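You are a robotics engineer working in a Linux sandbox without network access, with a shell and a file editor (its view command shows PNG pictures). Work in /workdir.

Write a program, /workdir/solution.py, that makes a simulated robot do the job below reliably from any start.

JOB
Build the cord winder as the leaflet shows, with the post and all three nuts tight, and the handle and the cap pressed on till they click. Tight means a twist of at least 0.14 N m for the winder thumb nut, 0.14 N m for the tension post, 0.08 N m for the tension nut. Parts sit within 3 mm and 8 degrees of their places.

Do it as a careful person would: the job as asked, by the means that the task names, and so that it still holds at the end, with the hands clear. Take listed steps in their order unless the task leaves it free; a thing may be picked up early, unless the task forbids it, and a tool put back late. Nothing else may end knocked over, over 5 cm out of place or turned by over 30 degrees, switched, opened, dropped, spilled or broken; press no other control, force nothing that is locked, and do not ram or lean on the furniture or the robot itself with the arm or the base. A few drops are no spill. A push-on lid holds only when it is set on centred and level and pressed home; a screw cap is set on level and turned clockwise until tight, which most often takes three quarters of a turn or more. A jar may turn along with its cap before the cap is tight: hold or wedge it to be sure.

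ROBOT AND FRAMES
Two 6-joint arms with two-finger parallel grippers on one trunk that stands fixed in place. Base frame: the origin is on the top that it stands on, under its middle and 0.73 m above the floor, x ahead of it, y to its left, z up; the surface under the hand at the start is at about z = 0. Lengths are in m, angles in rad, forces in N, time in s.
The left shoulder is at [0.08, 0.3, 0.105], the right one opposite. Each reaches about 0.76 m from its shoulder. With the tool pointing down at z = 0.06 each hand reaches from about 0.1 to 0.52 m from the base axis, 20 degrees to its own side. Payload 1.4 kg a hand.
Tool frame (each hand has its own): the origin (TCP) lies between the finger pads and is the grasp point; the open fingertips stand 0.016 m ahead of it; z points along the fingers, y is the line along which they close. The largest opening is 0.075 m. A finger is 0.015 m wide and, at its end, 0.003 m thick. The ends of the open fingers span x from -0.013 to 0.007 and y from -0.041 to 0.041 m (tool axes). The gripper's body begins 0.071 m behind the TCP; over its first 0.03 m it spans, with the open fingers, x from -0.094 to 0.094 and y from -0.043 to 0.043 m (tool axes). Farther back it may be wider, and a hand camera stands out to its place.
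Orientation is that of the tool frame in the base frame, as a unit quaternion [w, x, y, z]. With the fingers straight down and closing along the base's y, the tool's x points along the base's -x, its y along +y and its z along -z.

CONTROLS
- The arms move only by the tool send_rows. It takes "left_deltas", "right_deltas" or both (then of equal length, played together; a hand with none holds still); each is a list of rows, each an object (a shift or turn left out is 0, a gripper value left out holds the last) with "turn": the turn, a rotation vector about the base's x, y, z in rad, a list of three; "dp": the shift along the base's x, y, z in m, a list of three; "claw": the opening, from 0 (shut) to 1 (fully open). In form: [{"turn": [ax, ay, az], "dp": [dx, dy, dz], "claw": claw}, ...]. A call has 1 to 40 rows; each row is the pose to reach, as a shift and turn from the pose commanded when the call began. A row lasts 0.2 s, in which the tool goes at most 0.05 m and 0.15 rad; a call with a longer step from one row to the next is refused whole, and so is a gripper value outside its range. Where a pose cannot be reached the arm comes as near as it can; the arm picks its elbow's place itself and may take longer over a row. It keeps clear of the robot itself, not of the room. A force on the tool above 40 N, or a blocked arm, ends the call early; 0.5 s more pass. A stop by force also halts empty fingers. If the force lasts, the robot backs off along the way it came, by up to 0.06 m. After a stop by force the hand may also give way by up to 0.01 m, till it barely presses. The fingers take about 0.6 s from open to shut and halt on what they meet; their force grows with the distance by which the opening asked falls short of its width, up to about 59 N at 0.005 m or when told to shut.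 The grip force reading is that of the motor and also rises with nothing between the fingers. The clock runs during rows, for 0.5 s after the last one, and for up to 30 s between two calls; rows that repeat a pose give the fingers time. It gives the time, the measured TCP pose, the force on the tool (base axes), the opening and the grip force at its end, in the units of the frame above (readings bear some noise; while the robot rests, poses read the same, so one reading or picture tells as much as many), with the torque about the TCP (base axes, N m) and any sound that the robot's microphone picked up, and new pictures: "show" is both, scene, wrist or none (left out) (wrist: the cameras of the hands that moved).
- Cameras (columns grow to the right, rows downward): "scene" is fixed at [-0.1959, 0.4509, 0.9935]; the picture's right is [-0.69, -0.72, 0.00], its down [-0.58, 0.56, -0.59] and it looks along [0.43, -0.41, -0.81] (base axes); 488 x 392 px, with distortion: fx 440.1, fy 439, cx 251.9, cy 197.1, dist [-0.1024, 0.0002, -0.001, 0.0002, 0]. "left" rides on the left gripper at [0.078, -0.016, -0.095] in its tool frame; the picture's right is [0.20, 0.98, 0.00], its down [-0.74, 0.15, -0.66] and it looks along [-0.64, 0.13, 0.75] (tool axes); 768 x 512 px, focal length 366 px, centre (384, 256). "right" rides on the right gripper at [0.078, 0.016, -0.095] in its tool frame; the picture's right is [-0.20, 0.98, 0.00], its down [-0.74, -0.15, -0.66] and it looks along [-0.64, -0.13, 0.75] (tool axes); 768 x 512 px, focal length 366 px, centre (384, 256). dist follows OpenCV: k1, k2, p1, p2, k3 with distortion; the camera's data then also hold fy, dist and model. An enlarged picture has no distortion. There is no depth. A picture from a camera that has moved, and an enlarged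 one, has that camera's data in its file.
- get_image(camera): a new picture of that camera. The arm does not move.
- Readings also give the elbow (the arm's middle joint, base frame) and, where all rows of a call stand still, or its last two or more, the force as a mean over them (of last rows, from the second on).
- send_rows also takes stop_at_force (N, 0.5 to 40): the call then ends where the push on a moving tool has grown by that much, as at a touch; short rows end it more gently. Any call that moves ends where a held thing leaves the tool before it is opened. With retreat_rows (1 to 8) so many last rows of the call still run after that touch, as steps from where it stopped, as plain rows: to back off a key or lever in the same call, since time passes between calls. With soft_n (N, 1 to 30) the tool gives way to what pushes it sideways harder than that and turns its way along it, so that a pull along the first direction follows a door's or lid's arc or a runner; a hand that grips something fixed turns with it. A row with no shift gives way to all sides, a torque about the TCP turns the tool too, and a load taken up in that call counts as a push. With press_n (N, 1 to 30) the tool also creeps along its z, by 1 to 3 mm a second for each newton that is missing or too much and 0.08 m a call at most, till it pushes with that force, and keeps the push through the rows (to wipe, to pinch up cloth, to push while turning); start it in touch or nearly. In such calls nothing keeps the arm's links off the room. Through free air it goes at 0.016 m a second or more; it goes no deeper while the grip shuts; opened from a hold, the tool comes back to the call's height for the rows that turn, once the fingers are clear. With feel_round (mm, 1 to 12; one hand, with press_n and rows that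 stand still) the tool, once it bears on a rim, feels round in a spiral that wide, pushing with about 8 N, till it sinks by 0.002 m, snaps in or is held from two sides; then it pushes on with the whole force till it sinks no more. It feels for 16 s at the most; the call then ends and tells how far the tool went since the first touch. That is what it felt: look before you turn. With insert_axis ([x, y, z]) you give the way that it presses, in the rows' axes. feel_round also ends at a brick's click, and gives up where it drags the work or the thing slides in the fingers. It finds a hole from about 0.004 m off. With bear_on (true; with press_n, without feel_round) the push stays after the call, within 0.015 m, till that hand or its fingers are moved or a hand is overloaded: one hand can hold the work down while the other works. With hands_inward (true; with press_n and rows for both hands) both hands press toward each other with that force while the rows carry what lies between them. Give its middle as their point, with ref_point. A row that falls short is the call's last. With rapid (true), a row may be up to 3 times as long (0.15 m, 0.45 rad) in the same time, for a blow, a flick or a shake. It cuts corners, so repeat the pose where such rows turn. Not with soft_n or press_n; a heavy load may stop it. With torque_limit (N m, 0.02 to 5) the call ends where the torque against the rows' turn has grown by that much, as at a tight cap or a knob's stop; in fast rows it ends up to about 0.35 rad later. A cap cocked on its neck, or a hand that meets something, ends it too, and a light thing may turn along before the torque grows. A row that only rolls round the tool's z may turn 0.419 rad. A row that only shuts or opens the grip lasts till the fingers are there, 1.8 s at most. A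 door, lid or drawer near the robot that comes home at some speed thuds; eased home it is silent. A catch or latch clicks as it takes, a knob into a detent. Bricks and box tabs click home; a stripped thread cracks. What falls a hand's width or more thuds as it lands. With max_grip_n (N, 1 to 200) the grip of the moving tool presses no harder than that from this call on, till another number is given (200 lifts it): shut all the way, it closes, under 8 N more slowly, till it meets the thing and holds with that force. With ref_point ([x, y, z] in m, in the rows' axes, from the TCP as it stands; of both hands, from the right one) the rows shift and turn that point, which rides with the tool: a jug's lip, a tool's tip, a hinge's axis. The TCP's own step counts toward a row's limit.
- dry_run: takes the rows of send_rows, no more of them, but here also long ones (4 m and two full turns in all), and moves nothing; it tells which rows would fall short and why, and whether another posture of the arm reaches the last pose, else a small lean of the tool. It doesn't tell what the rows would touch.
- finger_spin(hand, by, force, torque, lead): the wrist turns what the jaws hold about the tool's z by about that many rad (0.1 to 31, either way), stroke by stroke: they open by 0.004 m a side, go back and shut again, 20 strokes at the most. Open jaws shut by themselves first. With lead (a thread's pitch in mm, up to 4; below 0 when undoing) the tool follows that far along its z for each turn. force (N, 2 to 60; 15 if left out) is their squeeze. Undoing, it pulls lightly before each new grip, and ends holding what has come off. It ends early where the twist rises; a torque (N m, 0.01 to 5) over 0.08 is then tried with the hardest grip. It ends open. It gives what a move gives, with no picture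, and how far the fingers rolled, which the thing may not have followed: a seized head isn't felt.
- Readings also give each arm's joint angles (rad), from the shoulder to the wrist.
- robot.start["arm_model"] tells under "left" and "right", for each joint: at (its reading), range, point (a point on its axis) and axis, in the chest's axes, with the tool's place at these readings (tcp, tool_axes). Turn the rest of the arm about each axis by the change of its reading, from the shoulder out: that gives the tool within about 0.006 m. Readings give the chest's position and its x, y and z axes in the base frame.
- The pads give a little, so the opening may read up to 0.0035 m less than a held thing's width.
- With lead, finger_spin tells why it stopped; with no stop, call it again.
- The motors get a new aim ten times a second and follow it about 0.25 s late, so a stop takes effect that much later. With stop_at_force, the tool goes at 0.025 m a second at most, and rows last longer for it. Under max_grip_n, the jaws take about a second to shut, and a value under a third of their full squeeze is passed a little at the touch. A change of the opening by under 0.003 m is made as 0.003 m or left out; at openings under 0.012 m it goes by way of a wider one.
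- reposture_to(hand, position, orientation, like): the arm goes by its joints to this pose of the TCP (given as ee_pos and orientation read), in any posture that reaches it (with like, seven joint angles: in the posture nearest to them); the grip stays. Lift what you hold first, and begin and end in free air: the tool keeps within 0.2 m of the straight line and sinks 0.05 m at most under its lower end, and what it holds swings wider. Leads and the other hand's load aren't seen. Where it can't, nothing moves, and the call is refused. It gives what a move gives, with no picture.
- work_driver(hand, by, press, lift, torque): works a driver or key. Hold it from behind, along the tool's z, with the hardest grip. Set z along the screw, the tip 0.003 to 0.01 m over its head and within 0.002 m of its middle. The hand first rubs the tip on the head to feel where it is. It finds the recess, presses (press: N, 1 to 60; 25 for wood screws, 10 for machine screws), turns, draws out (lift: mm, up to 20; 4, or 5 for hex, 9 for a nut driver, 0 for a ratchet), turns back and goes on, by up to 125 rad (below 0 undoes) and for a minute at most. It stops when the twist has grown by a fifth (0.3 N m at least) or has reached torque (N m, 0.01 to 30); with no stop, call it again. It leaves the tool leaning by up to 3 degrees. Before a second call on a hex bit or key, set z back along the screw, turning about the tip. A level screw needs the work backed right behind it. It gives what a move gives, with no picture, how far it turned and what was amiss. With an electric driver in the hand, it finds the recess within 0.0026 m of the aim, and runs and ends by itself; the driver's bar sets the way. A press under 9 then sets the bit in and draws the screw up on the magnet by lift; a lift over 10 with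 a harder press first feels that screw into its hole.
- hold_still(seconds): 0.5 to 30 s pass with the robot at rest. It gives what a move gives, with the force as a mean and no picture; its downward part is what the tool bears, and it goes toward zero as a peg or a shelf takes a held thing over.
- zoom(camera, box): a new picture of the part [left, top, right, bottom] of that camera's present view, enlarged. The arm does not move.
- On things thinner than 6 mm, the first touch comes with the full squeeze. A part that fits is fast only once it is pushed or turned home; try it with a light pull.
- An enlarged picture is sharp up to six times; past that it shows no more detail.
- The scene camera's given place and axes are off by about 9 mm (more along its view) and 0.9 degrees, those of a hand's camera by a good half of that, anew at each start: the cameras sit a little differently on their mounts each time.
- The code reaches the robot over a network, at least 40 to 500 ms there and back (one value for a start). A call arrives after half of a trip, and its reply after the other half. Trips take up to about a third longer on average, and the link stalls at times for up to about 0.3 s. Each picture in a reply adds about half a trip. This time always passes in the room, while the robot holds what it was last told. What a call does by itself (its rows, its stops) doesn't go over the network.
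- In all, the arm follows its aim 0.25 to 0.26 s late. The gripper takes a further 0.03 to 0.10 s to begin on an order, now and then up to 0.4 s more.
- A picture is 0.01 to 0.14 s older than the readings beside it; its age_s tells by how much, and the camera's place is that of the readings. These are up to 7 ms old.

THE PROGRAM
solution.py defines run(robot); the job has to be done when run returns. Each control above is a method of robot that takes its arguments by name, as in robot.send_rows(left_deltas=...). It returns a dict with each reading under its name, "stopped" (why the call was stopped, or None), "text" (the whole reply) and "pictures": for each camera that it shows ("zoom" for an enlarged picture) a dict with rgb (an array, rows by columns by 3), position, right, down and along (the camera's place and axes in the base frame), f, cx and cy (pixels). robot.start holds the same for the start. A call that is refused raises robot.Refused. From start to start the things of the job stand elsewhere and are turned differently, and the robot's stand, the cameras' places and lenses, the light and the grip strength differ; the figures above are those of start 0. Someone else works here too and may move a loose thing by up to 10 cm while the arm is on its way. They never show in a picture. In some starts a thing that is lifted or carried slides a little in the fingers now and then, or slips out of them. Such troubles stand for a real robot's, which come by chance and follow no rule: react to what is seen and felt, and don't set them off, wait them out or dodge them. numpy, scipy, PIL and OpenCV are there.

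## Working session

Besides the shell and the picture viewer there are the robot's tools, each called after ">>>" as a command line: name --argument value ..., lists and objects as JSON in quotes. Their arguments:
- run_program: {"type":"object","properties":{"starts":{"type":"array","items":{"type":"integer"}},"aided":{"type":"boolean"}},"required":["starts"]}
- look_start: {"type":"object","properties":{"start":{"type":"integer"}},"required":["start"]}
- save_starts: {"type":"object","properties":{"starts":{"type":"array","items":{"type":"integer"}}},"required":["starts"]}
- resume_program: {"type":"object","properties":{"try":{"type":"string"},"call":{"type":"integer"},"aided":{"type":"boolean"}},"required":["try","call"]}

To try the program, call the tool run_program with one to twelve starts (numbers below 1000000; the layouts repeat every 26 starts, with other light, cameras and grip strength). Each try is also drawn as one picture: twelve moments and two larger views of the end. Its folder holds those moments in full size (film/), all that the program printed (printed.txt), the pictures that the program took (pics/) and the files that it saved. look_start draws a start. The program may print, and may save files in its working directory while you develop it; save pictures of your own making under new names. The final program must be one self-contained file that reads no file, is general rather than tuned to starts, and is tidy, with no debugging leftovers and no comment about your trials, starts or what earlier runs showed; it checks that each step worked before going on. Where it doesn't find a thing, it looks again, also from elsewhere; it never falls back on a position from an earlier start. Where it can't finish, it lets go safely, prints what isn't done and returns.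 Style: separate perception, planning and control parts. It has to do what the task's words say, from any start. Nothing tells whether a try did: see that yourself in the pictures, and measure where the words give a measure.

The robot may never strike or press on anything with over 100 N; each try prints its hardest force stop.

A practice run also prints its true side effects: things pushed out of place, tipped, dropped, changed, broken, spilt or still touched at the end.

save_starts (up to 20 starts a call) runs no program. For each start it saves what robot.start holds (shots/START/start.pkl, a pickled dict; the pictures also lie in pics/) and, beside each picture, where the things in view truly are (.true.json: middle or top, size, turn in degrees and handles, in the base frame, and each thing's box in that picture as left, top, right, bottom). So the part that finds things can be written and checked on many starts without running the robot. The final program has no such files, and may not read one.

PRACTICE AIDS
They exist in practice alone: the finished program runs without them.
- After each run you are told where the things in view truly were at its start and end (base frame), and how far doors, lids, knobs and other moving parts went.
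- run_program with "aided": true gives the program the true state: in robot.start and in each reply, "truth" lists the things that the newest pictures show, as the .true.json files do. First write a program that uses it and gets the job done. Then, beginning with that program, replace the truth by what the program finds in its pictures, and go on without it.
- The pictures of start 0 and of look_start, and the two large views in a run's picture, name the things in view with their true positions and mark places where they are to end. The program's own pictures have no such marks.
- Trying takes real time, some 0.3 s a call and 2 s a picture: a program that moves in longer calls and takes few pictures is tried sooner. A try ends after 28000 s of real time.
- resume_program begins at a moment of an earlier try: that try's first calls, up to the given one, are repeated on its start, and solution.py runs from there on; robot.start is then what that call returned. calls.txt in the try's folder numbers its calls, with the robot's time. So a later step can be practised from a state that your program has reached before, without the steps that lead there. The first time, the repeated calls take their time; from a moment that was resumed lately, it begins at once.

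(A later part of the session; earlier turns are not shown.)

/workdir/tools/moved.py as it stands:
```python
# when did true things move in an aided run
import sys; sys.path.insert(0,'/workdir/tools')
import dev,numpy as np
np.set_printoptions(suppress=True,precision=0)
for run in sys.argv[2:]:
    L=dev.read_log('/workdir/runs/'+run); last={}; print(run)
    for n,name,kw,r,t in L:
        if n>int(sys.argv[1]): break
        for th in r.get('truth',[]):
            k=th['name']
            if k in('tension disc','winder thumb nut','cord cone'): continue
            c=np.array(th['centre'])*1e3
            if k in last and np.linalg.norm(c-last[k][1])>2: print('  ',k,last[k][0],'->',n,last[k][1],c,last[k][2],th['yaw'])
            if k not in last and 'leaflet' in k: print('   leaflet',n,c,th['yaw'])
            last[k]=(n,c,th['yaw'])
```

>>> run_program --starts '[74,204,192,207,196,197,198,200,201,202,203,205]' --aided true

```text
start 74: the program ran to its end; ended at 2075 s after 1118 calls; force stops 0; side effects: none; picture: runs/033_start74/film.png
truly, at the start (base frame, m): crank wheel middle [0.093, 0.092, 0.031], turned -167.0 degrees; idler gear middle [0.242, 0.055, 0.01], turned -134.0 degrees; reel pinion middle [0.269, 0.17, 0.035], turned 38.0 degrees; drive flange middle [0.491, -0.197, 0.006], turned -41.0 degrees; reel core middle [0.243, -0.285, 0.022], turned -78.0 degrees; top flange middle [0.242, -0.403, 0.006], turned 146.0 degrees; tension disc middle [0.497, -0.32, 0.02], turned -46.0 degrees; tension disc middle [0.542, -0.367, 0.023], turned -46.0 degrees; tension spring middle [0.453, -0.438, 0.007], turned -28.0 degrees; cord guide middle [0.668, -0.33, 0.041], turned -46.0 degrees; winder thumb nut middle [0.538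, -0.534, 0.007], turned 7.0 degrees; winder thumb nut middle [0.443, -0.287, 0.012], turned -136.0 degrees; tension post middle [0.288, -0.138, 0.023], turned 22.0 degrees; tension nut middle [0.638, -0.489, 0.007], turned 7.0 degrees; winder parts board middle [0.563, -0.329, 0.013], turned -46.0 degrees; cord winder leaflet middle [0.548, 0.022, 0.133], turned -42.0 degrees
truly, at the end (base frame, m): crank wheel middle [0.278, -0.096, 0.047], turned -39.0 degrees; idler gear middle [0.329, -0.145, 0.026], turned 30.0 degrees; reel pinion middle [0.358, -0.174, 0.051], turned -8.0 degrees; drive flange middle [0.357, -0.174, 0.036], turned 109.0 degrees; reel core middle [0.357, -0.174, 0.058], turned -140.0 degrees; top flange middle [0.357, -0.174, 0.08], turned 164.0 degrees; tension disc middle [0.401, -0.218, 0.049], turned 120.0 degrees; tension disc middle [0.402, -0.218, 0.054], turned 111.0 degrees; tension spring middle [0.402, -0.218, 0.059], turned -3.0 degrees; cord guide middle [0.433, -0.249, 0.031], turned -46.0 degrees; winder thumb nut middle [0.286, -0.103, 0.062], turned 99.0 degrees; idler cap middle [0.329, -0.145, 0.042], turned 12.0 degrees; crank handle middle [0.248, -0.072, 0.072], turned 153.0 degrees; winder thumb nut middle [0.358, -0.174, 0.094], turned 88.0 degrees; tension post middle [0.402, -0.218, 0.041], turned -84.0 degrees; tension nut middle [0.402, -0.218, 0.073], turned 58.0 degrees
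The cord winder is built.
cpu 96 mem 226

start 204: the program ran to its end; ended at 2247 s after 1154 calls; force stops 0; side effects: none; picture: runs/033_start204/film.png
truly, at the start (base frame, m): crank wheel middle [0.093, 0.092, 0.031], turned -167.0 degrees; idler gear middle [0.242, 0.055, 0.01], turned -134.0 degrees; reel pinion middle [0.269, 0.17, 0.035], turned 38.0 degrees; drive flange middle [0.491, -0.197, 0.006], turned -41.0 degrees; reel core middle [0.243, -0.285, 0.022], turned -78.0 degrees; top flange middle [0.242, -0.403, 0.006], turned 146.0 degrees; tension disc middle [0.497, -0.32, 0.02], turned -46.0 degrees; tension disc middle [0.542, -0.367, 0.023], turned -46.0 degrees; tension spring middle [0.453, -0.438, 0.007], turned -28.0 degrees; cord guide middle [0.668, -0.33, 0.041], turned -46.0 degrees; winder thumb nut middle [0.538, -0.534, 0.007], turned 7.0 degrees; idler cap middle [-0.067, -0.033, 0.006], turned 41.0 degrees; winder thumb nut middle [0.446, -0.284, 0.012], turned -136.0 degrees; tension post middle [0.288, -0.138, 0.023], turned 22.0 degrees; tension nut middle [0.638, -0.489, 0.007], turned 7.0 degrees; winder parts board middle [0.563, -0.329, 0.013], turned -46.0 degrees
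truly, at the end (base frame, m): crank wheel middle [0.278, -0.096, 0.047], turned -39.0 degrees; idler gear middle [0.33, -0.145, 0.026], turned 29.0 degrees; reel pinion middle [0.357, -0.174, 0.051], turned -8.0 degrees; drive flange middle [0.357, -0.174, 0.036], turned 51.0 degrees; reel core middle [0.357, -0.174, 0.058], turned -137.0 degrees; top flange middle [0.357, -0.174, 0.08], turned 163.0 degrees; tension disc middle [0.401, -0.218, 0.049], turned 118.0 degrees; tension disc middle [0.402, -0.218, 0.054], turned 118.0 degrees; tension spring middle [0.401, -0.218, 0.059], turned 1.0 degrees; cord guide middle [0.433, -0.249, 0.031], turned -45.0 degrees; winder thumb nut middle [0.286, -0.103, 0.062], turned 103.0 degrees; idler cap middle [0.329, -0.145, 0.042], turned -3.0 degrees; crank handle middle [0.248, -0.072, 0.072], turned -87.0 degrees; winder thumb nut middle [0.358, -0.174, 0.094], turned 51.0 degrees; tension post middle [0.402, -0.218, 0.041], turned -108.0 degrees; tension nut middle [0.402, -0.218, 0.073], turned 20.0 degrees
The cord winder is built.
cpu 108 mem 233

start 192: the program ran to its end; ended at 2191 s after 1114 calls; force stops 0; side effects: none; picture: runs/033_start192/film.png
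truly, at the start (base frame, m): crank wheel middle [0.086, 0.109, 0.031], turned -11.0 degrees; idler gear middle [0.355, 0.036, 0.01], turned 64.0 degrees; reel pinion middle [-0.055, 0.158, 0.035], turned 80.0 degrees; drive flange middle [0.744, -0.226, 0.006], turned -50.0 degrees; reel core middle [0.484, -0.113, 0.022], turned 43.0 degrees; tension disc middle [0.494, -0.276, 0.02], turned -45.0 degrees; tension disc middle [0.54, -0.322, 0.023], turned -45.0 degrees; tension spring middle [0.682, -0.209, 0.007], turned 5.0 degrees; cord guide middle [0.666, -0.284, 0.041], turned -45.0 degrees; winder thumb nut middle [0.383, -0.356, 0.007], turned -70.0 degrees; idler cap middle [0.094, -0.098, 0.006], turned -14.0 degrees; crank handle middle [0.175, -0.118, 0.009], turned 38.0 degrees; winder thumb nut middle [0.436, -0.091, 0.007], turned -124.0 degrees; tension post middle [0.451, -0.396, 0.009], turned -126.0 degrees; tension nut middle [0.509, -0.16, 0.007], turned -85.0 degrees; winder parts board middle [0.56, -0.285, 0.013], turned -45.0 degrees
truly, at the end (base frame, m): crank wheel middle [0.278, -0.025, 0.047], turned -41.0 degrees; idler gear middle [0.329, -0.074, 0.026], turned 51.0 degrees; reel pinion middle [0.358, -0.103, 0.051], turned -14.0 degrees; drive flange middle [0.357, -0.103, 0.036], turned -73.0 degrees; reel core middle [0.357, -0.103, 0.058], turned -169.0 degrees; top flange middle [0.357, -0.103, 0.08], turned 17.0 degrees; tension disc middle [0.402, -0.147, 0.049], turned 132.0 degrees; tension disc middle [0.402, -0.147, 0.054], turned 119.0 degrees; tension spring middle [0.401, -0.147, 0.059], turned -58.0 degrees; cord guide middle [0.433, -0.179, 0.031], turned -45.0 degrees; winder thumb nut middle [0.358, -0.103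, 0.094], turned 129.0 degrees; idler cap middle [0.329, -0.075, 0.042], turned 110.0 degrees; crank handle middle [0.249, 0.001, 0.072], turned 174.0 degrees; winder thumb nut middle [0.286, -0.032, 0.062], turned 130.0 degrees; tension post middle [0.402, -0.147, 0.041], turned -83.0 degrees; tension nut middle [0.402, -0.147, 0.073], turned -65.0 degrees
The cord winder is built.
cpu 108 mem 225

start 207: the program ran to its end; ended at 2011 s after 1110 calls; force stops 0; side effects: none; picture: runs/033_start207/film.png
truly, at the start (base frame, m): crank wheel middle [0.163, 0.072, 0.031], turned 118.0 degrees; idler gear middle [0.3, 0.288, 0.01], turned 86.0 degrees; reel pinion middle [0.228, -0.131, 0.035], turned -4.0 degrees; drive flange middle [0.361, -0.32, 0.006], turned -139.0 degrees; reel core middle [0.237, -0.224, 0.022], turned -78.0 degrees; top flange middle [0.4, -0.114, 0.02], turned 10.0 degrees; tension disc middle [0.494, -0.276, 0.02], turned -45.0 degrees; tension disc middle [0.54, -0.322, 0.023], turned -45.0 degrees; cord guide middle [0.666, -0.284, 0.041], turned -45.0 degrees; winder thumb nut middle [0.301, -0.052, 0.021], turned 158.0 degrees; crank handle middle [0.227, 0.149, 0.009], turned 76.0 degrees; winder thumb nut middle [0.558, -0.144, 0.011], turned -64.0 degrees; tension post middle [0.667, -0.168, 0.009], turned 173.0 degrees; tension nut middle [0.714, -0.415, 0.007], turned 160.0 degrees; winder parts board middle [0.56, -0.285, 0.013], turned -45.0 degrees; cord winder leaflet middle [0.512, 0.097, 0.133], turned -47.0 degrees
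truly, at the end (base frame, m): crank wheel middle [0.279, -0.024, 0.047], turned -47.0 degrees; idler gear middle [0.329, -0.075, 0.026], turned 54.0 degrees; reel pinion middle [0.358, -0.103, 0.051], turned -72.0 degrees; drive flange middle [0.357, -0.104, 0.036], turned -73.0 degrees; reel core middle [0.357, -0.104, 0.058], turned 2.0 degrees; top flange middle [0.357, -0.104, 0.08], turned -32.0 degrees; tension disc middle [0.401, -0.147, 0.049], turned -32.0 degrees; tension disc middle [0.402, -0.147, 0.054], turned -7.0 degrees; tension spring middle [0.401, -0.147, 0.059], turned 179.0 degrees; cord guide middle [0.433, -0.178, 0.031], turned -45.0 degrees; winder thumb nut middle [0.286, -0.032, 0.062], turned -39.0 degrees; idler cap middle [0.329, -0.075, 0.042], turned 82.0 degrees; crank handle middle [0.252, 0.004, 0.072], turned 169.0 degrees; winder thumb nut middle [0.358, -0.103, 0.094], turned -100.0 degrees; tension post middle [0.402, -0.147, 0.041], turned -70.0 degrees; tension nut middle [0.402, -0.147, 0.073], turned -145.0 degrees
The cord winder is built.
cpu 88 mem 223

start 196: the program ran to its end; ended at 2100 s after 1098 calls; force stops 0; side effects: none; picture: runs/033_start196/film.png
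truly, at the start (base frame, m): crank wheel middle [0.1, -0.159, 0.031], turned -160.0 degrees; idler gear middle [0.485, 0.021, 0.01], turned 10.0 degrees; reel pinion middle [0.434, -0.236, 0.035], turned 50.0 degrees; drive flange middle [0.433, -0.396, 0.006], turned -14.0 degrees; reel core middle [0.202, -0.264, 0.022], turned 11.0 degrees; top flange middle [0.325, -0.42, 0.009], turned -12.0 degrees; tension disc middle [0.304, -0.495, 0.02], turned -90.0 degrees; tension disc middle [0.304, -0.56, 0.023], turned -90.0 degrees; tension spring middle [0.211, -0.478, 0.007], turned -146.0 degrees; cord guide middle [0.42, -0.622, 0.041], turned -90.0 degrees; winder thumb nut middle [0.291, -0.229, 0.021], turned 102.0 degrees; idler cap middle [0.322, -0.057, 0.006], turned 29.0 degrees; crank handle middle [0.385, -0.019, 0.009], turned 3.0 degrees; winder thumb nut middle [0.258, -0.399, 0.007], turned -91.0 degrees; tension post middle [0.256, -0.533, 0.021], turned 40.0 degrees; tension nut middle [0.488, -0.607, 0.007], turned 127.0 degrees
truly, at the end (base frame, m): crank wheel middle [0.331, -0.165, 0.047], turned -96.0 degrees; idler gear middle [0.33, -0.236, 0.026], turned -107.0 degrees; drive flange middle [0.33, -0.275, 0.036], turned -20.0 degrees; reel core middle [0.329, -0.275, 0.058], turned -173.0 degrees; top flange middle [0.33, -0.276, 0.08], turned 34.0 degrees; tension disc middle [0.33, -0.338, 0.049], turned -90.0 degrees; tension disc middle [0.33, -0.338, 0.054], turned -13.0 degrees; tension spring middle [0.33, -0.338, 0.059], turned 166.0 degrees; cord guide middle [0.33, -0.382, 0.031], turned -90.0 degrees; winder thumb nut middle [0.33, -0.175, 0.062], turned -53.0 degrees; idler cap middle [0.33, -0.235, 0.042], turned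 -147.0 degrees; crank handle middle [0.335, -0.126, 0.072], turned 140.0 degrees; winder thumb nut middle [0.33, -0.276, 0.094], turned -121.0 degrees; tension post middle [0.33, -0.338, 0.041], turned -117.0 degrees; tension nut middle [0.33, -0.338, 0.073], turned -170.0 degrees; winder parts board middle [0.345, -0.547, 0.013], turned -90.0 degrees
The cord winder is built.
cpu 103 mem 217

start 197: the program ran to its end; ended at 2106 s after 1059 calls; force stops 0; side effects: none; picture: runs/033_start197/film.png
truly, at the start (base frame, m): crank wheel middle [0.269, 0.212, 0.031], turned -144.0 degrees; idler gear middle [0.208, -0.206, 0.01], turned -88.0 degrees; reel pinion middle [0.22, -0.04, 0.035], turned 135.0 degrees; drive flange middle [0.158, -0.629, 0.006], turned -129.0 degrees; reel core middle [0.306, -0.249, 0.036], turned -38.0 degrees; top flange middle [0.518, -0.702, 0.006], turned 112.0 degrees; tension disc middle [0.327, -0.473, 0.02], turned -96.0 degrees; tension disc middle [0.32, -0.537, 0.023], turned -96.0 degrees; tension spring middle [0.184, -0.465, 0.007], turned 127.0 degrees; cord guide middle [0.43, -0.61, 0.041], turned -96.0 degrees; winder thumb nut middle [0.279, -0.68, 0.007], turned -4.0 degrees; crank handle middle [0.313, -0.029, 0.009], turned 107.0 degrees; winder thumb nut middle [0.443, -0.393, 0.007], turned -131.0 degrees; tension post middle [0.329, -0.626, 0.017], turned -62.0 degrees; tension nut middle [0.335, -0.339, 0.021], turned -127.0 degrees; winder parts board middle [0.362, -0.529, 0.013], turned -96.0 degrees
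truly, at the end (base frame, m): crank wheel middle [0.335, -0.166, 0.047], turned -119.0 degrees; idler gear middle [0.33, -0.236, 0.026], turned -77.0 degrees; reel pinion middle [0.33, -0.276, 0.051], turned 86.0 degrees; drive flange middle [0.33, -0.276, 0.036], turned -34.0 degrees; reel core middle [0.33, -0.275, 0.058], turned 61.0 degrees; top flange middle [0.33, -0.275, 0.08], turned -167.0 degrees; tension disc middle [0.33, -0.338, 0.049], turned -73.0 degrees; tension disc middle [0.33, -0.338, 0.054], turned -61.0 degrees; tension spring middle [0.33, -0.339, 0.059], turned 102.0 degrees; cord guide middle [0.33, -0.382, 0.031], turned -90.0 degrees; winder thumb nut middle [0.33, -0.276, 0.094], turned -75.0 degrees; idler cap middle [0.33, -0.235, 0.042], turned 30.0 degrees; crank handle middle [0.354, -0.132, 0.072], turned 129.0 degrees; winder thumb nut middle [0.33, -0.175, 0.062], turned -85.0 degrees; tension post middle [0.33, -0.338, 0.041], turned -119.0 degrees; tension nut middle [0.33, -0.338, 0.073], turned -10.0 degrees
The cord winder is built.
cpu 92 mem 222

start 198: the program ran to its end; ended at 2125 s after 1137 calls; force stops 0; side effects: none; picture: runs/033_start198/film.png
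truly, at the start (base frame, m): crank wheel middle [0.434, -0.03, 0.031], turned 138.0 degrees; idler gear middle [0.085, -0.103, 0.01], turned -55.0 degrees; reel pinion middle [0.263, 0.106, 0.035], turned 72.0 degrees; drive flange middle [0.656, -0.144, 0.006], turned -122.0 degrees; reel core middle [0.4, -0.246, 0.022], turned -88.0 degrees; top flange middle [0.778, -0.294, 0.006], turned 124.0 degrees; tension disc middle [0.479, -0.325, 0.02], turned -55.0 degrees; tension disc middle [0.517, -0.378, 0.023], turned -55.0 degrees; cord guide middle [0.647, -0.361, 0.041], turned -55.0 degrees; winder thumb nut middle [0.571, -0.364, 0.019], turned 64.0 degrees; idler cap middle [0.124, 0.16, 0.006], turned -19.0 degrees; crank handle middle [0.252, -0.235, 0.009], turned 50.0 degrees; winder thumb nut middle [0.499, -0.171, 0.007], turned -37.0 degrees; tension post middle [0.52, -0.1, 0.009], turned -89.0 degrees; tension nut middle [0.48, -0.408, 0.019], turned -179.0 degrees; winder parts board middle [0.543, -0.344, 0.013], turned -55.0 degrees
truly, at the end (base frame, m): crank wheel middle [0.279, -0.025, 0.047], turned -42.0 degrees; idler gear middle [0.329, -0.074, 0.026], turned 71.0 degrees; reel pinion middle [0.358, -0.103, 0.051], turned 44.0 degrees; drive flange middle [0.358, -0.103, 0.036], turned -75.0 degrees; reel core middle [0.358, -0.104, 0.058], turned -70.0 degrees; top flange middle [0.358, -0.103, 0.08], turned 151.0 degrees; tension disc middle [0.402, -0.147, 0.049], turned 119.0 degrees; tension disc middle [0.402, -0.147, 0.054], turned 121.0 degrees; tension spring middle [0.401, -0.147, 0.059], turned -105.0 degrees; cord guide middle [0.433, -0.178, 0.031], turned -45.0 degrees; winder thumb nut middle [0.286, -0.032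, 0.062], turned 124.0 degrees; idler cap middle [0.329, -0.075, 0.042], turned 169.0 degrees; crank handle middle [0.25, 0.002, 0.072], turned 178.0 degrees; winder thumb nut middle [0.358, -0.103, 0.094], turned 34.0 degrees; tension post middle [0.402, -0.147, 0.041], turned -84.0 degrees; tension nut middle [0.402, -0.147, 0.073], turned 76.0 degrees
The cord winder is built.
cpu 100 mem 233

start 200: the program ran to its end; ended at 1915 s after 1073 calls; force stops 0; side effects: none; picture: runs/033_start200/film.png
truly, at the start (base frame, m): crank wheel middle [0.353, 0.522, 0.031], turned 169.0 degrees; idler gear middle [0.167, 0.072, 0.01], turned -21.0 degrees; reel pinion middle [0.251, 0.303, 0.035], turned 67.0 degrees; drive flange middle [0.446, 0.003, 0.006], turned -141.0 degrees; reel core middle [0.43, -0.163, 0.034], turned -173.0 degrees; top flange middle [0.3, -0.344, 0.006], turned 42.0 degrees; tension disc middle [0.276, -0.094, 0.02], turned -90.0 degrees; tension disc middle [0.277, -0.159, 0.023], turned -90.0 degrees; cord guide middle [0.393, -0.22, 0.041], turned -90.0 degrees; winder thumb nut middle [0.467, 0.166, 0.007], turned -123.0 degrees; idler cap middle [0.099, 0.463, 0.006], turned 105.0 degrees; crank handle middle [0.432, 0.277, 0.009], turned -42.0 degrees; winder thumb nut middle [0.163, 0.155, 0.007], turned 175.0 degrees; tension post middle [0.175, -0.191, 0.009], turned -167.0 degrees; tension nut middle [0.453, -0.296, 0.007], turned -53.0 degrees; winder parts board middle [0.318, -0.146, 0.013], turned -90.0 degrees
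truly, at the end (base frame, m): crank wheel middle [0.329, 0.235, 0.047], turned -86.0 degrees; idler gear middle [0.33, 0.164, 0.026], turned -139.0 degrees; drive flange middle [0.33, 0.125, 0.036], turned -147.0 degrees; top flange middle [0.33, 0.125, 0.08], turned 84.0 degrees; tension disc middle [0.33, 0.062, 0.049], turned 89.0 degrees; tension disc middle [0.33, 0.062, 0.054], turned -53.0 degrees; tension spring middle [0.33, 0.063, 0.059], turned -66.0 degrees; cord guide middle [0.33, 0.018, 0.031], turned -90.0 degrees; winder thumb nut middle [0.33, 0.124, 0.094], turned 142.0 degrees; idler cap middle [0.33, 0.165, 0.042], turned 162.0 degrees; crank handle middle [0.326, 0.274, 0.072], turned 113.0 degrees; winder thumb nut middle [0.33, 0.225, 0.062], turned 18.0 degrees; tension post middle [0.33, 0.062, 0.041], turned 165.0 degrees; tension nut middle [0.33, 0.062, 0.073], turned 6.0 degrees; winder parts board middle [0.317, -0.147, 0.013], turned -90.0 degrees; cord winder leaflet middle [0.609, 0.116, 0.133], turned -92.0 degrees
The cord winder is built.
cpu 98 mem 224

start 201: the program ran to its end; ended at 2110 s after 1096 calls; force stops 0; side effects: none; picture: runs/033_start201/film.png
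truly, at the start (base frame, m): crank wheel middle [0.07, -0.097, 0.031], turned 62.0 degrees; idler gear middle [0.248, 0.084, 0.01], turned -150.0 degrees; reel pinion middle [0.189, -0.138, 0.035], turned -93.0 degrees; reel core middle [0.469, -0.196, 0.022], turned 135.0 degrees; top flange middle [0.268, -0.163, 0.006], turned -29.0 degrees; tension disc middle [0.515, -0.282, 0.02], turned -47.0 degrees; tension disc middle [0.559, -0.33, 0.023], turned -47.0 degrees; cord guide middle [0.686, -0.296, 0.041], turned -47.0 degrees; winder thumb nut middle [0.452, -0.101, 0.007], turned 2.0 degrees; idler cap middle [0.132, 0.178, 0.006], turned -85.0 degrees; crank handle middle [0.173, 0.019, 0.009], turned 89.0 degrees; winder thumb nut middle [0.475, -0.361, 0.009], turned -122.0 degrees; tension post middle [0.481, -0.091, 0.009], turned -11.0 degrees; tension nut middle [0.296, -0.236, 0.007], turned -174.0 degrees; winder parts board middle [0.581, -0.293, 0.013], turned -47.0 degrees; cord winder leaflet middle [0.521, 0.099, 0.133], turned -46.0 degrees
truly, at the end (base frame, m): crank wheel middle [0.278, -0.025, 0.047], turned -40.0 degrees; idler gear middle [0.329, -0.074, 0.026], turned 32.0 degrees; reel pinion middle [0.358, -0.103, 0.051], turned -41.0 degrees; drive flange middle [0.358, -0.103, 0.036], turned -42.0 degrees; reel core middle [0.357, -0.103, 0.058], turned 138.0 degrees; top flange middle [0.358, -0.103, 0.08], turned 94.0 degrees; tension disc middle [0.401, -0.147, 0.049], turned 132.0 degrees; tension disc middle [0.402, -0.147, 0.054], turned -5.0 degrees; tension spring middle [0.401, -0.147, 0.059], turned -29.0 degrees; cord guide middle [0.433, -0.178, 0.031], turned -44.0 degrees; winder thumb nut middle [0.358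, -0.103, 0.094], turned 144.0 degrees; idler cap middle [0.329, -0.075, 0.042], turned 90.0 degrees; crank handle middle [0.249, 0.0, 0.072], turned 178.0 degrees; tension post middle [0.402, -0.147, 0.041], turned -102.0 degrees; tension nut middle [0.402, -0.147, 0.073], turned -157.0 degrees; cord winder leaflet middle [0.521, 0.099, 0.133], turned -46.0 degrees
The cord winder is built.
cpu 145 mem 224

start 202: the program ran to its end; ended at 1904 s after 1039 calls; force stops 0; side effects: none; picture: runs/033_start202/film.png
truly, at the start (base frame, m): crank wheel middle [0.372, 0.167, 0.031], turned -137.0 degrees; idler gear middle [0.185, -0.26, 0.01], turned 12.0 degrees; reel pinion middle [0.158, 0.192, 0.035], turned 54.0 degrees; drive flange middle [0.25, -0.103, 0.006], turned 143.0 degrees; reel core middle [0.179, -0.104, 0.022], turned -54.0 degrees; top flange middle [0.422, -0.312, 0.006], turned -82.0 degrees; tension disc middle [0.15, -0.471, 0.02], turned -66.0 degrees; tension disc middle [0.176, -0.53, 0.023], turned -66.0 degrees; cord guide middle [0.307, -0.539, 0.041], turned -66.0 degrees; winder thumb nut middle [0.206, -0.44, 0.019], turned -150.0 degrees; idler cap middle [0.218, 0.119, 0.006], turned 172.0 degrees; crank handle middle [0.424, -0.101, 0.009], turned -175.0 degrees; winder thumb nut middle [0.456, -0.239, 0.007], turned 4.0 degrees; tension post middle [0.361, -0.539, 0.013], turned 28.0 degrees; tension nut middle [0.402, -0.57, 0.007], turned -138.0 degrees; cord winder leaflet middle [0.61, -0.099, 0.133], turned -90.0 degrees
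truly, at the end (base frame, m): crank wheel middle [0.329, -0.065, 0.047], turned -87.0 degrees; idler gear middle [0.33, -0.136, 0.026], turned 149.0 degrees; reel pinion middle [0.33, -0.176, 0.051], turned -51.0 degrees; drive flange middle [0.33, -0.176, 0.036], turned -173.0 degrees; reel core middle [0.33, -0.176, 0.058], turned -159.0 degrees; top flange middle [0.33, -0.176, 0.08], turned 49.0 degrees; tension disc middle [0.33, -0.238, 0.049], turned -151.0 degrees; tension disc middle [0.33, -0.238, 0.054], turned -31.0 degrees; tension spring middle [0.331, -0.237, 0.059], turned 18.0 degrees; cord guide middle [0.33, -0.282, 0.031], turned -90.0 degrees; winder thumb nut middle [0.33, -0.075, 0.062], turned -91.0 degrees; idler cap middle [0.33, -0.135, 0.042], turned -11.0 degrees; crank handle middle [0.327, -0.025, 0.072], turned -171.0 degrees; winder thumb nut middle [0.33, -0.176, 0.094], turned 177.0 degrees; tension post middle [0.33, -0.238, 0.041], turned -83.0 degrees; tension nut middle [0.33, -0.238, 0.073], turned -66.0 degrees
The cord winder is built.
cpu 97 mem 219

start 203: the program ran to its end; ended at 2258 s after 1034 calls; force stops 0; side effects: none; picture: runs/033_start203/film.png
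truly, at the start (base frame, m): crank wheel middle [0.238, 0.137, 0.031], turned 149.0 degrees; idler gear middle [0.403, 0.042, 0.01], turned 44.0 degrees; reel pinion middle [0.113, 0.021, 0.035], turned 142.0 degrees; drive flange middle [0.658, -0.414, 0.006], turned -18.0 degrees; reel core middle [0.33, -0.121, 0.036], turned -148.0 degrees; top flange middle [0.275, -0.188, 0.006], turned -42.0 degrees; tension disc middle [0.494, -0.276, 0.02], turned -45.0 degrees; tension disc middle [0.54, -0.322, 0.023], turned -45.0 degrees; tension spring middle [0.397, -0.323, 0.007], turned 111.0 degrees; cord guide middle [0.666, -0.284, 0.041], turned -45.0 degrees; winder thumb nut middle [0.454, -0.221, 0.007], turned -74.0 degrees; idler cap middle [0.069, 0.128, 0.006], turned -84.0 degrees; crank handle middle [0.231, -0.082, 0.009], turned -79.0 degrees; winder thumb nut middle [0.497, -0.419, 0.007], turned -175.0 degrees; tension post middle [0.375, -0.155, 0.023], turned -125.0 degrees; tension nut middle [0.695, -0.134, 0.007], turned -62.0 degrees
truly, at the end (base frame, m): crank wheel middle [0.279, -0.024, 0.047], turned -47.0 degrees; idler gear middle [0.329, -0.074, 0.026], turned -103.0 degrees; reel pinion middle [0.358, -0.103, 0.051], turned 92.0 degrees; drive flange middle [0.358, -0.103, 0.036], turned 27.0 degrees; reel core middle [0.357, -0.104, 0.058], turned 81.0 degrees; top flange middle [0.357, -0.104, 0.08], turned -118.0 degrees; tension disc middle [0.402, -0.147, 0.049], turned -29.0 degrees; tension disc middle [0.402, -0.147, 0.054], turned -14.0 degrees; tension spring middle [0.402, -0.147, 0.059], turned 127.0 degrees; cord guide middle [0.433, -0.178, 0.031], turned -45.0 degrees; winder thumb nut middle [0.358, -0.103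, 0.094], turned 33.0 degrees; idler cap middle [0.329, -0.075, 0.042], turned 60.0 degrees; crank handle middle [0.252, 0.004, 0.072], turned -169.0 degrees; winder thumb nut middle [0.286, -0.032, 0.062], turned -114.0 degrees; tension post middle [0.402, -0.147, 0.041], turned -84.0 degrees; tension nut middle [0.402, -0.147, 0.073], turned -87.0 degrees
The cord winder is built.
cpu 83 mem 218

start 205: the program ran to its end; ended at 1931 s after 1076 calls; force stops 0; side effects: none; picture: runs/033_start205/film.png
truly, at the start (base frame, m): crank wheel middle [0.233, 0.147, 0.031], turned -179.0 degrees; idler gear middle [-0.001, 0.193, 0.01], turned 62.0 degrees; reel pinion middle [0.087, -0.096, 0.035], turned -92.0 degrees; drive flange middle [0.456, -0.078, 0.006], turned 129.0 degrees; reel core middle [0.24, -0.199, 0.022], turned 90.0 degrees; top flange middle [0.655, -0.434, 0.006], turned 105.0 degrees; tension disc middle [0.51, -0.258, 0.02], turned -45.0 degrees; tension disc middle [0.556, -0.304, 0.023], turned -45.0 degrees; tension spring middle [0.588, -0.392, 0.007], turned -125.0 degrees; cord guide middle [0.682, -0.267, 0.041], turned -45.0 degrees; winder thumb nut middle [0.393, -0.145, 0.021], turned 59.0 degrees; crank handle middle [0.102, -0.012, 0.009], turned 81.0 degrees; winder thumb nut middle [0.483, -0.136, 0.007], turned -56.0 degrees; tension post middle [0.576, -0.244, 0.021], turned -25.0 degrees; tension nut middle [0.711, -0.16, 0.007], turned -1.0 degrees; winder parts board middle [0.576, -0.267, 0.013], turned -45.0 degrees
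truly, at the end (base frame, m): crank wheel middle [0.276, -0.032, 0.047], turned 2.0 degrees; idler gear middle [0.329, -0.075, 0.026], turned -67.0 degrees; reel pinion middle [0.358, -0.103, 0.051], turned 158.0 degrees; drive flange middle [0.358, -0.103, 0.036], turned 99.0 degrees; reel core middle [0.358, -0.104, 0.058], turned -75.0 degrees; top flange middle [0.358, -0.103, 0.08], turned 150.0 degrees; tension disc middle [0.401, -0.147, 0.049], turned -16.0 degrees; tension disc middle [0.402, -0.147, 0.054], turned -15.0 degrees; tension spring middle [0.402, -0.146, 0.059], turned -48.0 degrees; cord guide middle [0.433, -0.179, 0.031], turned -45.0 degrees; winder thumb nut middle [0.358, -0.103, 0.094], turned -34.0 degrees; idler cap middle [0.329, -0.075, 0.042], turned 20.0 degrees; crank handle middle [0.237, -0.034, 0.072], turned -58.0 degrees; winder thumb nut middle [0.286, -0.032, 0.062], turned 33.0 degrees; tension post middle [0.402, -0.147, 0.041], turned -84.0 degrees; tension nut middle [0.402, -0.147, 0.073], turned -27.0 degrees
The cord winder is built.
cpu 89 mem 232
```

```bash
cd /workdir && cp -r src src_033 && grep -E "PRINT|weeded" runs/033*/log.txt | grep -v "is built" | cut -c10-150; python tools/moved.py 100 $(ls runs | grep 033_) 2>&1 | grep -E "\->" | head; ls tools
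```

```text
start192/log.txt: 231 PRINT Trying again, as the fingers met something over the crank handle
start192/log.txt: 453 PRINT Trying again, as the right arm cannot reach that far
start192/log.txt: 506 PRINT Trying again, as the fingers did not close on the drive flange
start196/log.txt: 687 PRINT Trying again, as the right arm was stopped: stopped in row 5 (right hand): the held thing left the tool; the comm
start200/log.txt: 972 PRINT Trying again, as there is no room to turn the tension nut
start201/log.txt: 131   weeded tension post [481.8 -95.    8.8]
start201/log.txt: 131   weeded tension post [ 461.9 -378.2   34. ]
start201/log.txt: 553 PRINT Trying again, as the fingers met something over the thumb nut
start203/log.txt: 471 PRINT Trying again, as the right arm was stopped: stopped in row 7 (right hand): the held thing left the tool; the comm
start204/log.txt: 232 PRINT Trying again, as the crank wheel is not where it was
start207/log.txt: 692 PRINT Trying again, as the tension post is not where it was
start207/log.txt: 965 PRINT Trying again, as the fingers met something over the tension nut
start74/log.txt: 930 PRINT Trying again, as the cord guide sticks in its holder
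start74/log.txt: 969 PRINT Trying again, as the tension nut is not where it was
start74/log.txt: 993 PRINT Trying again, as the right arm was stopped: stopped in row 6 (right hand): the held thing left the tool; the comma
L.sh
__pycache__
an2.py
an5.py
bench.py
board0.py
build.py
calib0.py
calls.py
chk4.py
crops.py
data.py
dev.py
drift.py
ed.py
fake.py
fingers0.py
fingers1.py
fingers2.py
fric.py
fstat.py
gates.py
ghosts.py
hdr.py
helix0.py
helix1.py
keys.py
kin0.py
mont.py
moved.py
oor.py
ov.py
parts0.py
parts1.py
pfit.py
pics.py
plate0.py
plate1.py
plot.py
resid.py
rp.py
s0.py
s1.py
s2.py
s3.py
s4.py
s5.py
s6.py
screw.py
seen.py
self0.py
self1.py
self2.py
self3.py
self4.py
shapes.py
sheets.py
stiff.py
surv.py
sync.py
t1.py
t10.py
t11.py
t12.py
t13.py
t14.py
t15.py
t16.py
t17.py
t18.py
t19.py
t2.py
t20.py
t21.py
t22.py
t23.py
t3.py
t30.py
t31.py
t32.py
t4.py
t5.py
t6.py
t7.py
t8.py
t9.py
top.py
track.py
useexp.sh
views0.py
viz.py
wrapper.py
```

```bash
cd /workdir && tools/L.sh 033_start74 912 965 | grep -v -E "board sup|riddle" | cut -c1-170; echo; tools/L.sh 033_start200 945 1000 | grep -v -E "board sup|riddle" | cut -c1-170; sed -n '/^def screwing_arcs/,/^def first_reachable/p' src/g_planning.py; grep -n "^GUIDE" -A4 src/c_models.py
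```

```text
 915 check sup 0.51 vis 0.79 [-0.17 -0.18 0.27 0.1 -0.15 0.12]
 915 STEP cord guide t 1679 cpu 87
 918 inspect cord guide right [ 662.2 -336.4 41. ] 0/z13/0.99/1.00 0/z13/0.99/1.00 0/z13/0.99/1.00 lead 0.72
 918 plan 6.5 ('right', 50) 
 921 refit sup 0.98 [2.5 0.8 0.7] doubt 1.9
 924 touch below 26.6 None [ 4.3 -1.7 -0.1]
 925 closed gap 7.9 of 8.0 [1.2 0.8 5.2] [ 2. -1.1 0.9]
 926 pull out 13.5 [-3.1 1.1 -4.2]
 930 PRINT Trying again, as the cord guide sticks in its holder
 936 inspect cord guide right [ 660.8 -338. 41.3] 0/z12/0.95/1.00 0/z12/0.95/1.00 0/z12/0.91/0.95 65/z19/0.61/0.36 90/z12/0.48/0.18 lead 0.55
 936 plan 9.7 ('right', 37) 
 939 refit sup 0.95 [-1.3 0.6 0.4] doubt 1.9
 941 touch below 37.4 None [4.9 0.9 1.3]
 942 closed gap 18.3 of 18.9 [ 1.3 -1.1 5.3] [ 0.8 -0.4 -1.3]
 943 pull out 0.65 [-6.4 0.7 -1.2]
 947 load sup 0.70 [-2.8 -0.1 -1.8 -0.2 -1.1 -0.2]
 947 hover lean 36 gap 18.3 [-0.02 -0.01 0.44 -0.06 0.08 -0.15] true z 55 (est 55.4) tilt 0 yaw -45
 954 gate 12.0 try 0 droop -1.0 [-0.8 0.7 13.8] [ 0.2 -0.2 7. ] [ 0.1 -0.3 1.6] true z 38 (est 38.1) tilt 1 yaw -46
 960 check sup 0.92 vis 0.66 [ 0.62 0.04 -0.07 0.19 -0.54 0.13]
 963 check sup 0.97 vis 0.83 [ 0.06 0.13 0.13 -0.4 -0.15 -0.64]
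 963 STEP tension nut t 1751 cpu 89

 945 gate 12.0 try 1 droop -0.6 [-0.1 0.1 14.3] [ 0.4 -0. 6.9] [-0.2 0.9 0.8] true z 38 (est 37.3) tilt 0 yaw -90
 951 check sup 0.78 vis 0.73 [ 0.2 -0. -1.4 0.2 0.7 -1. ]
 951 STEP tension nut t 1655 cpu 95
 954 inspect tension nut right [ 457.6 -290.1 6.5] 0/z0/0.70/1.00 179/z5/0.48/0.55 74/z-1/0.49/0.38 74/z-0/0.49/0.38 39/z8/0.48/0.36 lead 0.31
 954 plan 3.2 ('right', 8) 
 957 refit sup 0.73 [-0.6 3.2 -1.6] doubt 1.5
 960 touch below 3.2 1.8 [0. 0.4 3.9]
 963 closed gap 18.9 of 19.6 [ 0. -1.4 -0.4] [-1.3 -0.9 0.4]
 967 load sup 0.67 [ 1. -0.2 1.8 -0.2 1.1 1. ]
 967 hover lean 7 gap 18.9 [ 0.43 -0.09 0.21 -0.22 0.15 0.04] true z 95 (est 93.8) tilt 1 yaw 9
 971 gate 11.1 try 0 droop 0.8 [ 0.2 -0.4 14. ] [ 0.2 -0.1 6. ] [-0.2 2.9 1.8] true z 79 (est 78.8) tilt 0 yaw 6
 972 PRINT Trying again, as there is no room to turn the tension nut
 980 check sup 0.71 vis 0.99 [-0.5 -0.1 5.5 -0.6 -1.7 1.1]
 983 check sup 0.59 vis 1.00 [ 0.2 0.1 6.6 0.5 -0.6 0.6]
 991 closed gap 18.6 of 19.6 [ 0.37 -0.81 0.08] [-2.1 0.8 0.1]
 999 arc [ -0. 240.6]
def screwing_arcs(body, hand, axis, needed):
    """The unbroken ranges of turns about a vertical axis through which the hand can go, each as lowest and highest."""
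    turns = np.arange(-6.3, 6.3, 0.05)
    q = body.arm.solve(hinged(twist(EZ, axis), turns) @ hand)
    free = body.arm.kinematics.margin(q) > 0.05
    free[free] = body.clearance(q[free]) > needed
    return [(turns[span][0], turns[span][-1]) for span, in ndimage.find_objects(ndimage.label(free)[0])]


def arc_nearest(arcs, least=40 * DEG):
    """Of the arcs that are not shorter than least, the one nearest to no turn at all, or None."""
    return min((arc for arc in arcs if arc[1] - arc[0] > least), key=lambda arc: max(arc[0], -arc[1]), default=None)


def first_reachable(body, start, postures):
197:GUIDE_BLADE = lofted([(stadium(12 + inset, 48.2, 9 - inset), z) for inset, z in [
198-    (0.8, -4), (0.4, -3.89), (0.11, -3.6), (0, -3.2), (0, 3.2), (0.11, 3.6), (0.4, 3.89), (0.8, 4)]])
199:GUIDE_TENON = lofted([(rounded_box(-x, x, -y, y), z) for x, y, z in [(1.6, 5, 0), (2.6, 6, 1.2), (2.6, 6, 12.5)]])
200:GUIDE = Kind("cord guide", GREEN, Mesh(on_end(GUIDE_BLADE), on_end(cylinder(4.95, -4.15, 4.15, 16, (48.9, 0))), GUIDE_TENON),
201-             [(4, 26, 42), (9.05, 30, 48), (9.45, 37, 48)],
202-             sides=[[0, 180], [90, 270], [58, 122, 238, 302]], period=180 * DEG, stands=False, clarity=0.44)
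203-KIT = [PINION, IDLER, CRANK, HANDLE, CAP, THUMB_NUT, THUMB_NUT, DRIVE_FLANGE, CORE, TOP_FLANGE, POST, DISC, DISC, SPRING,
204-       TENSION_NUT, GUIDE]
```

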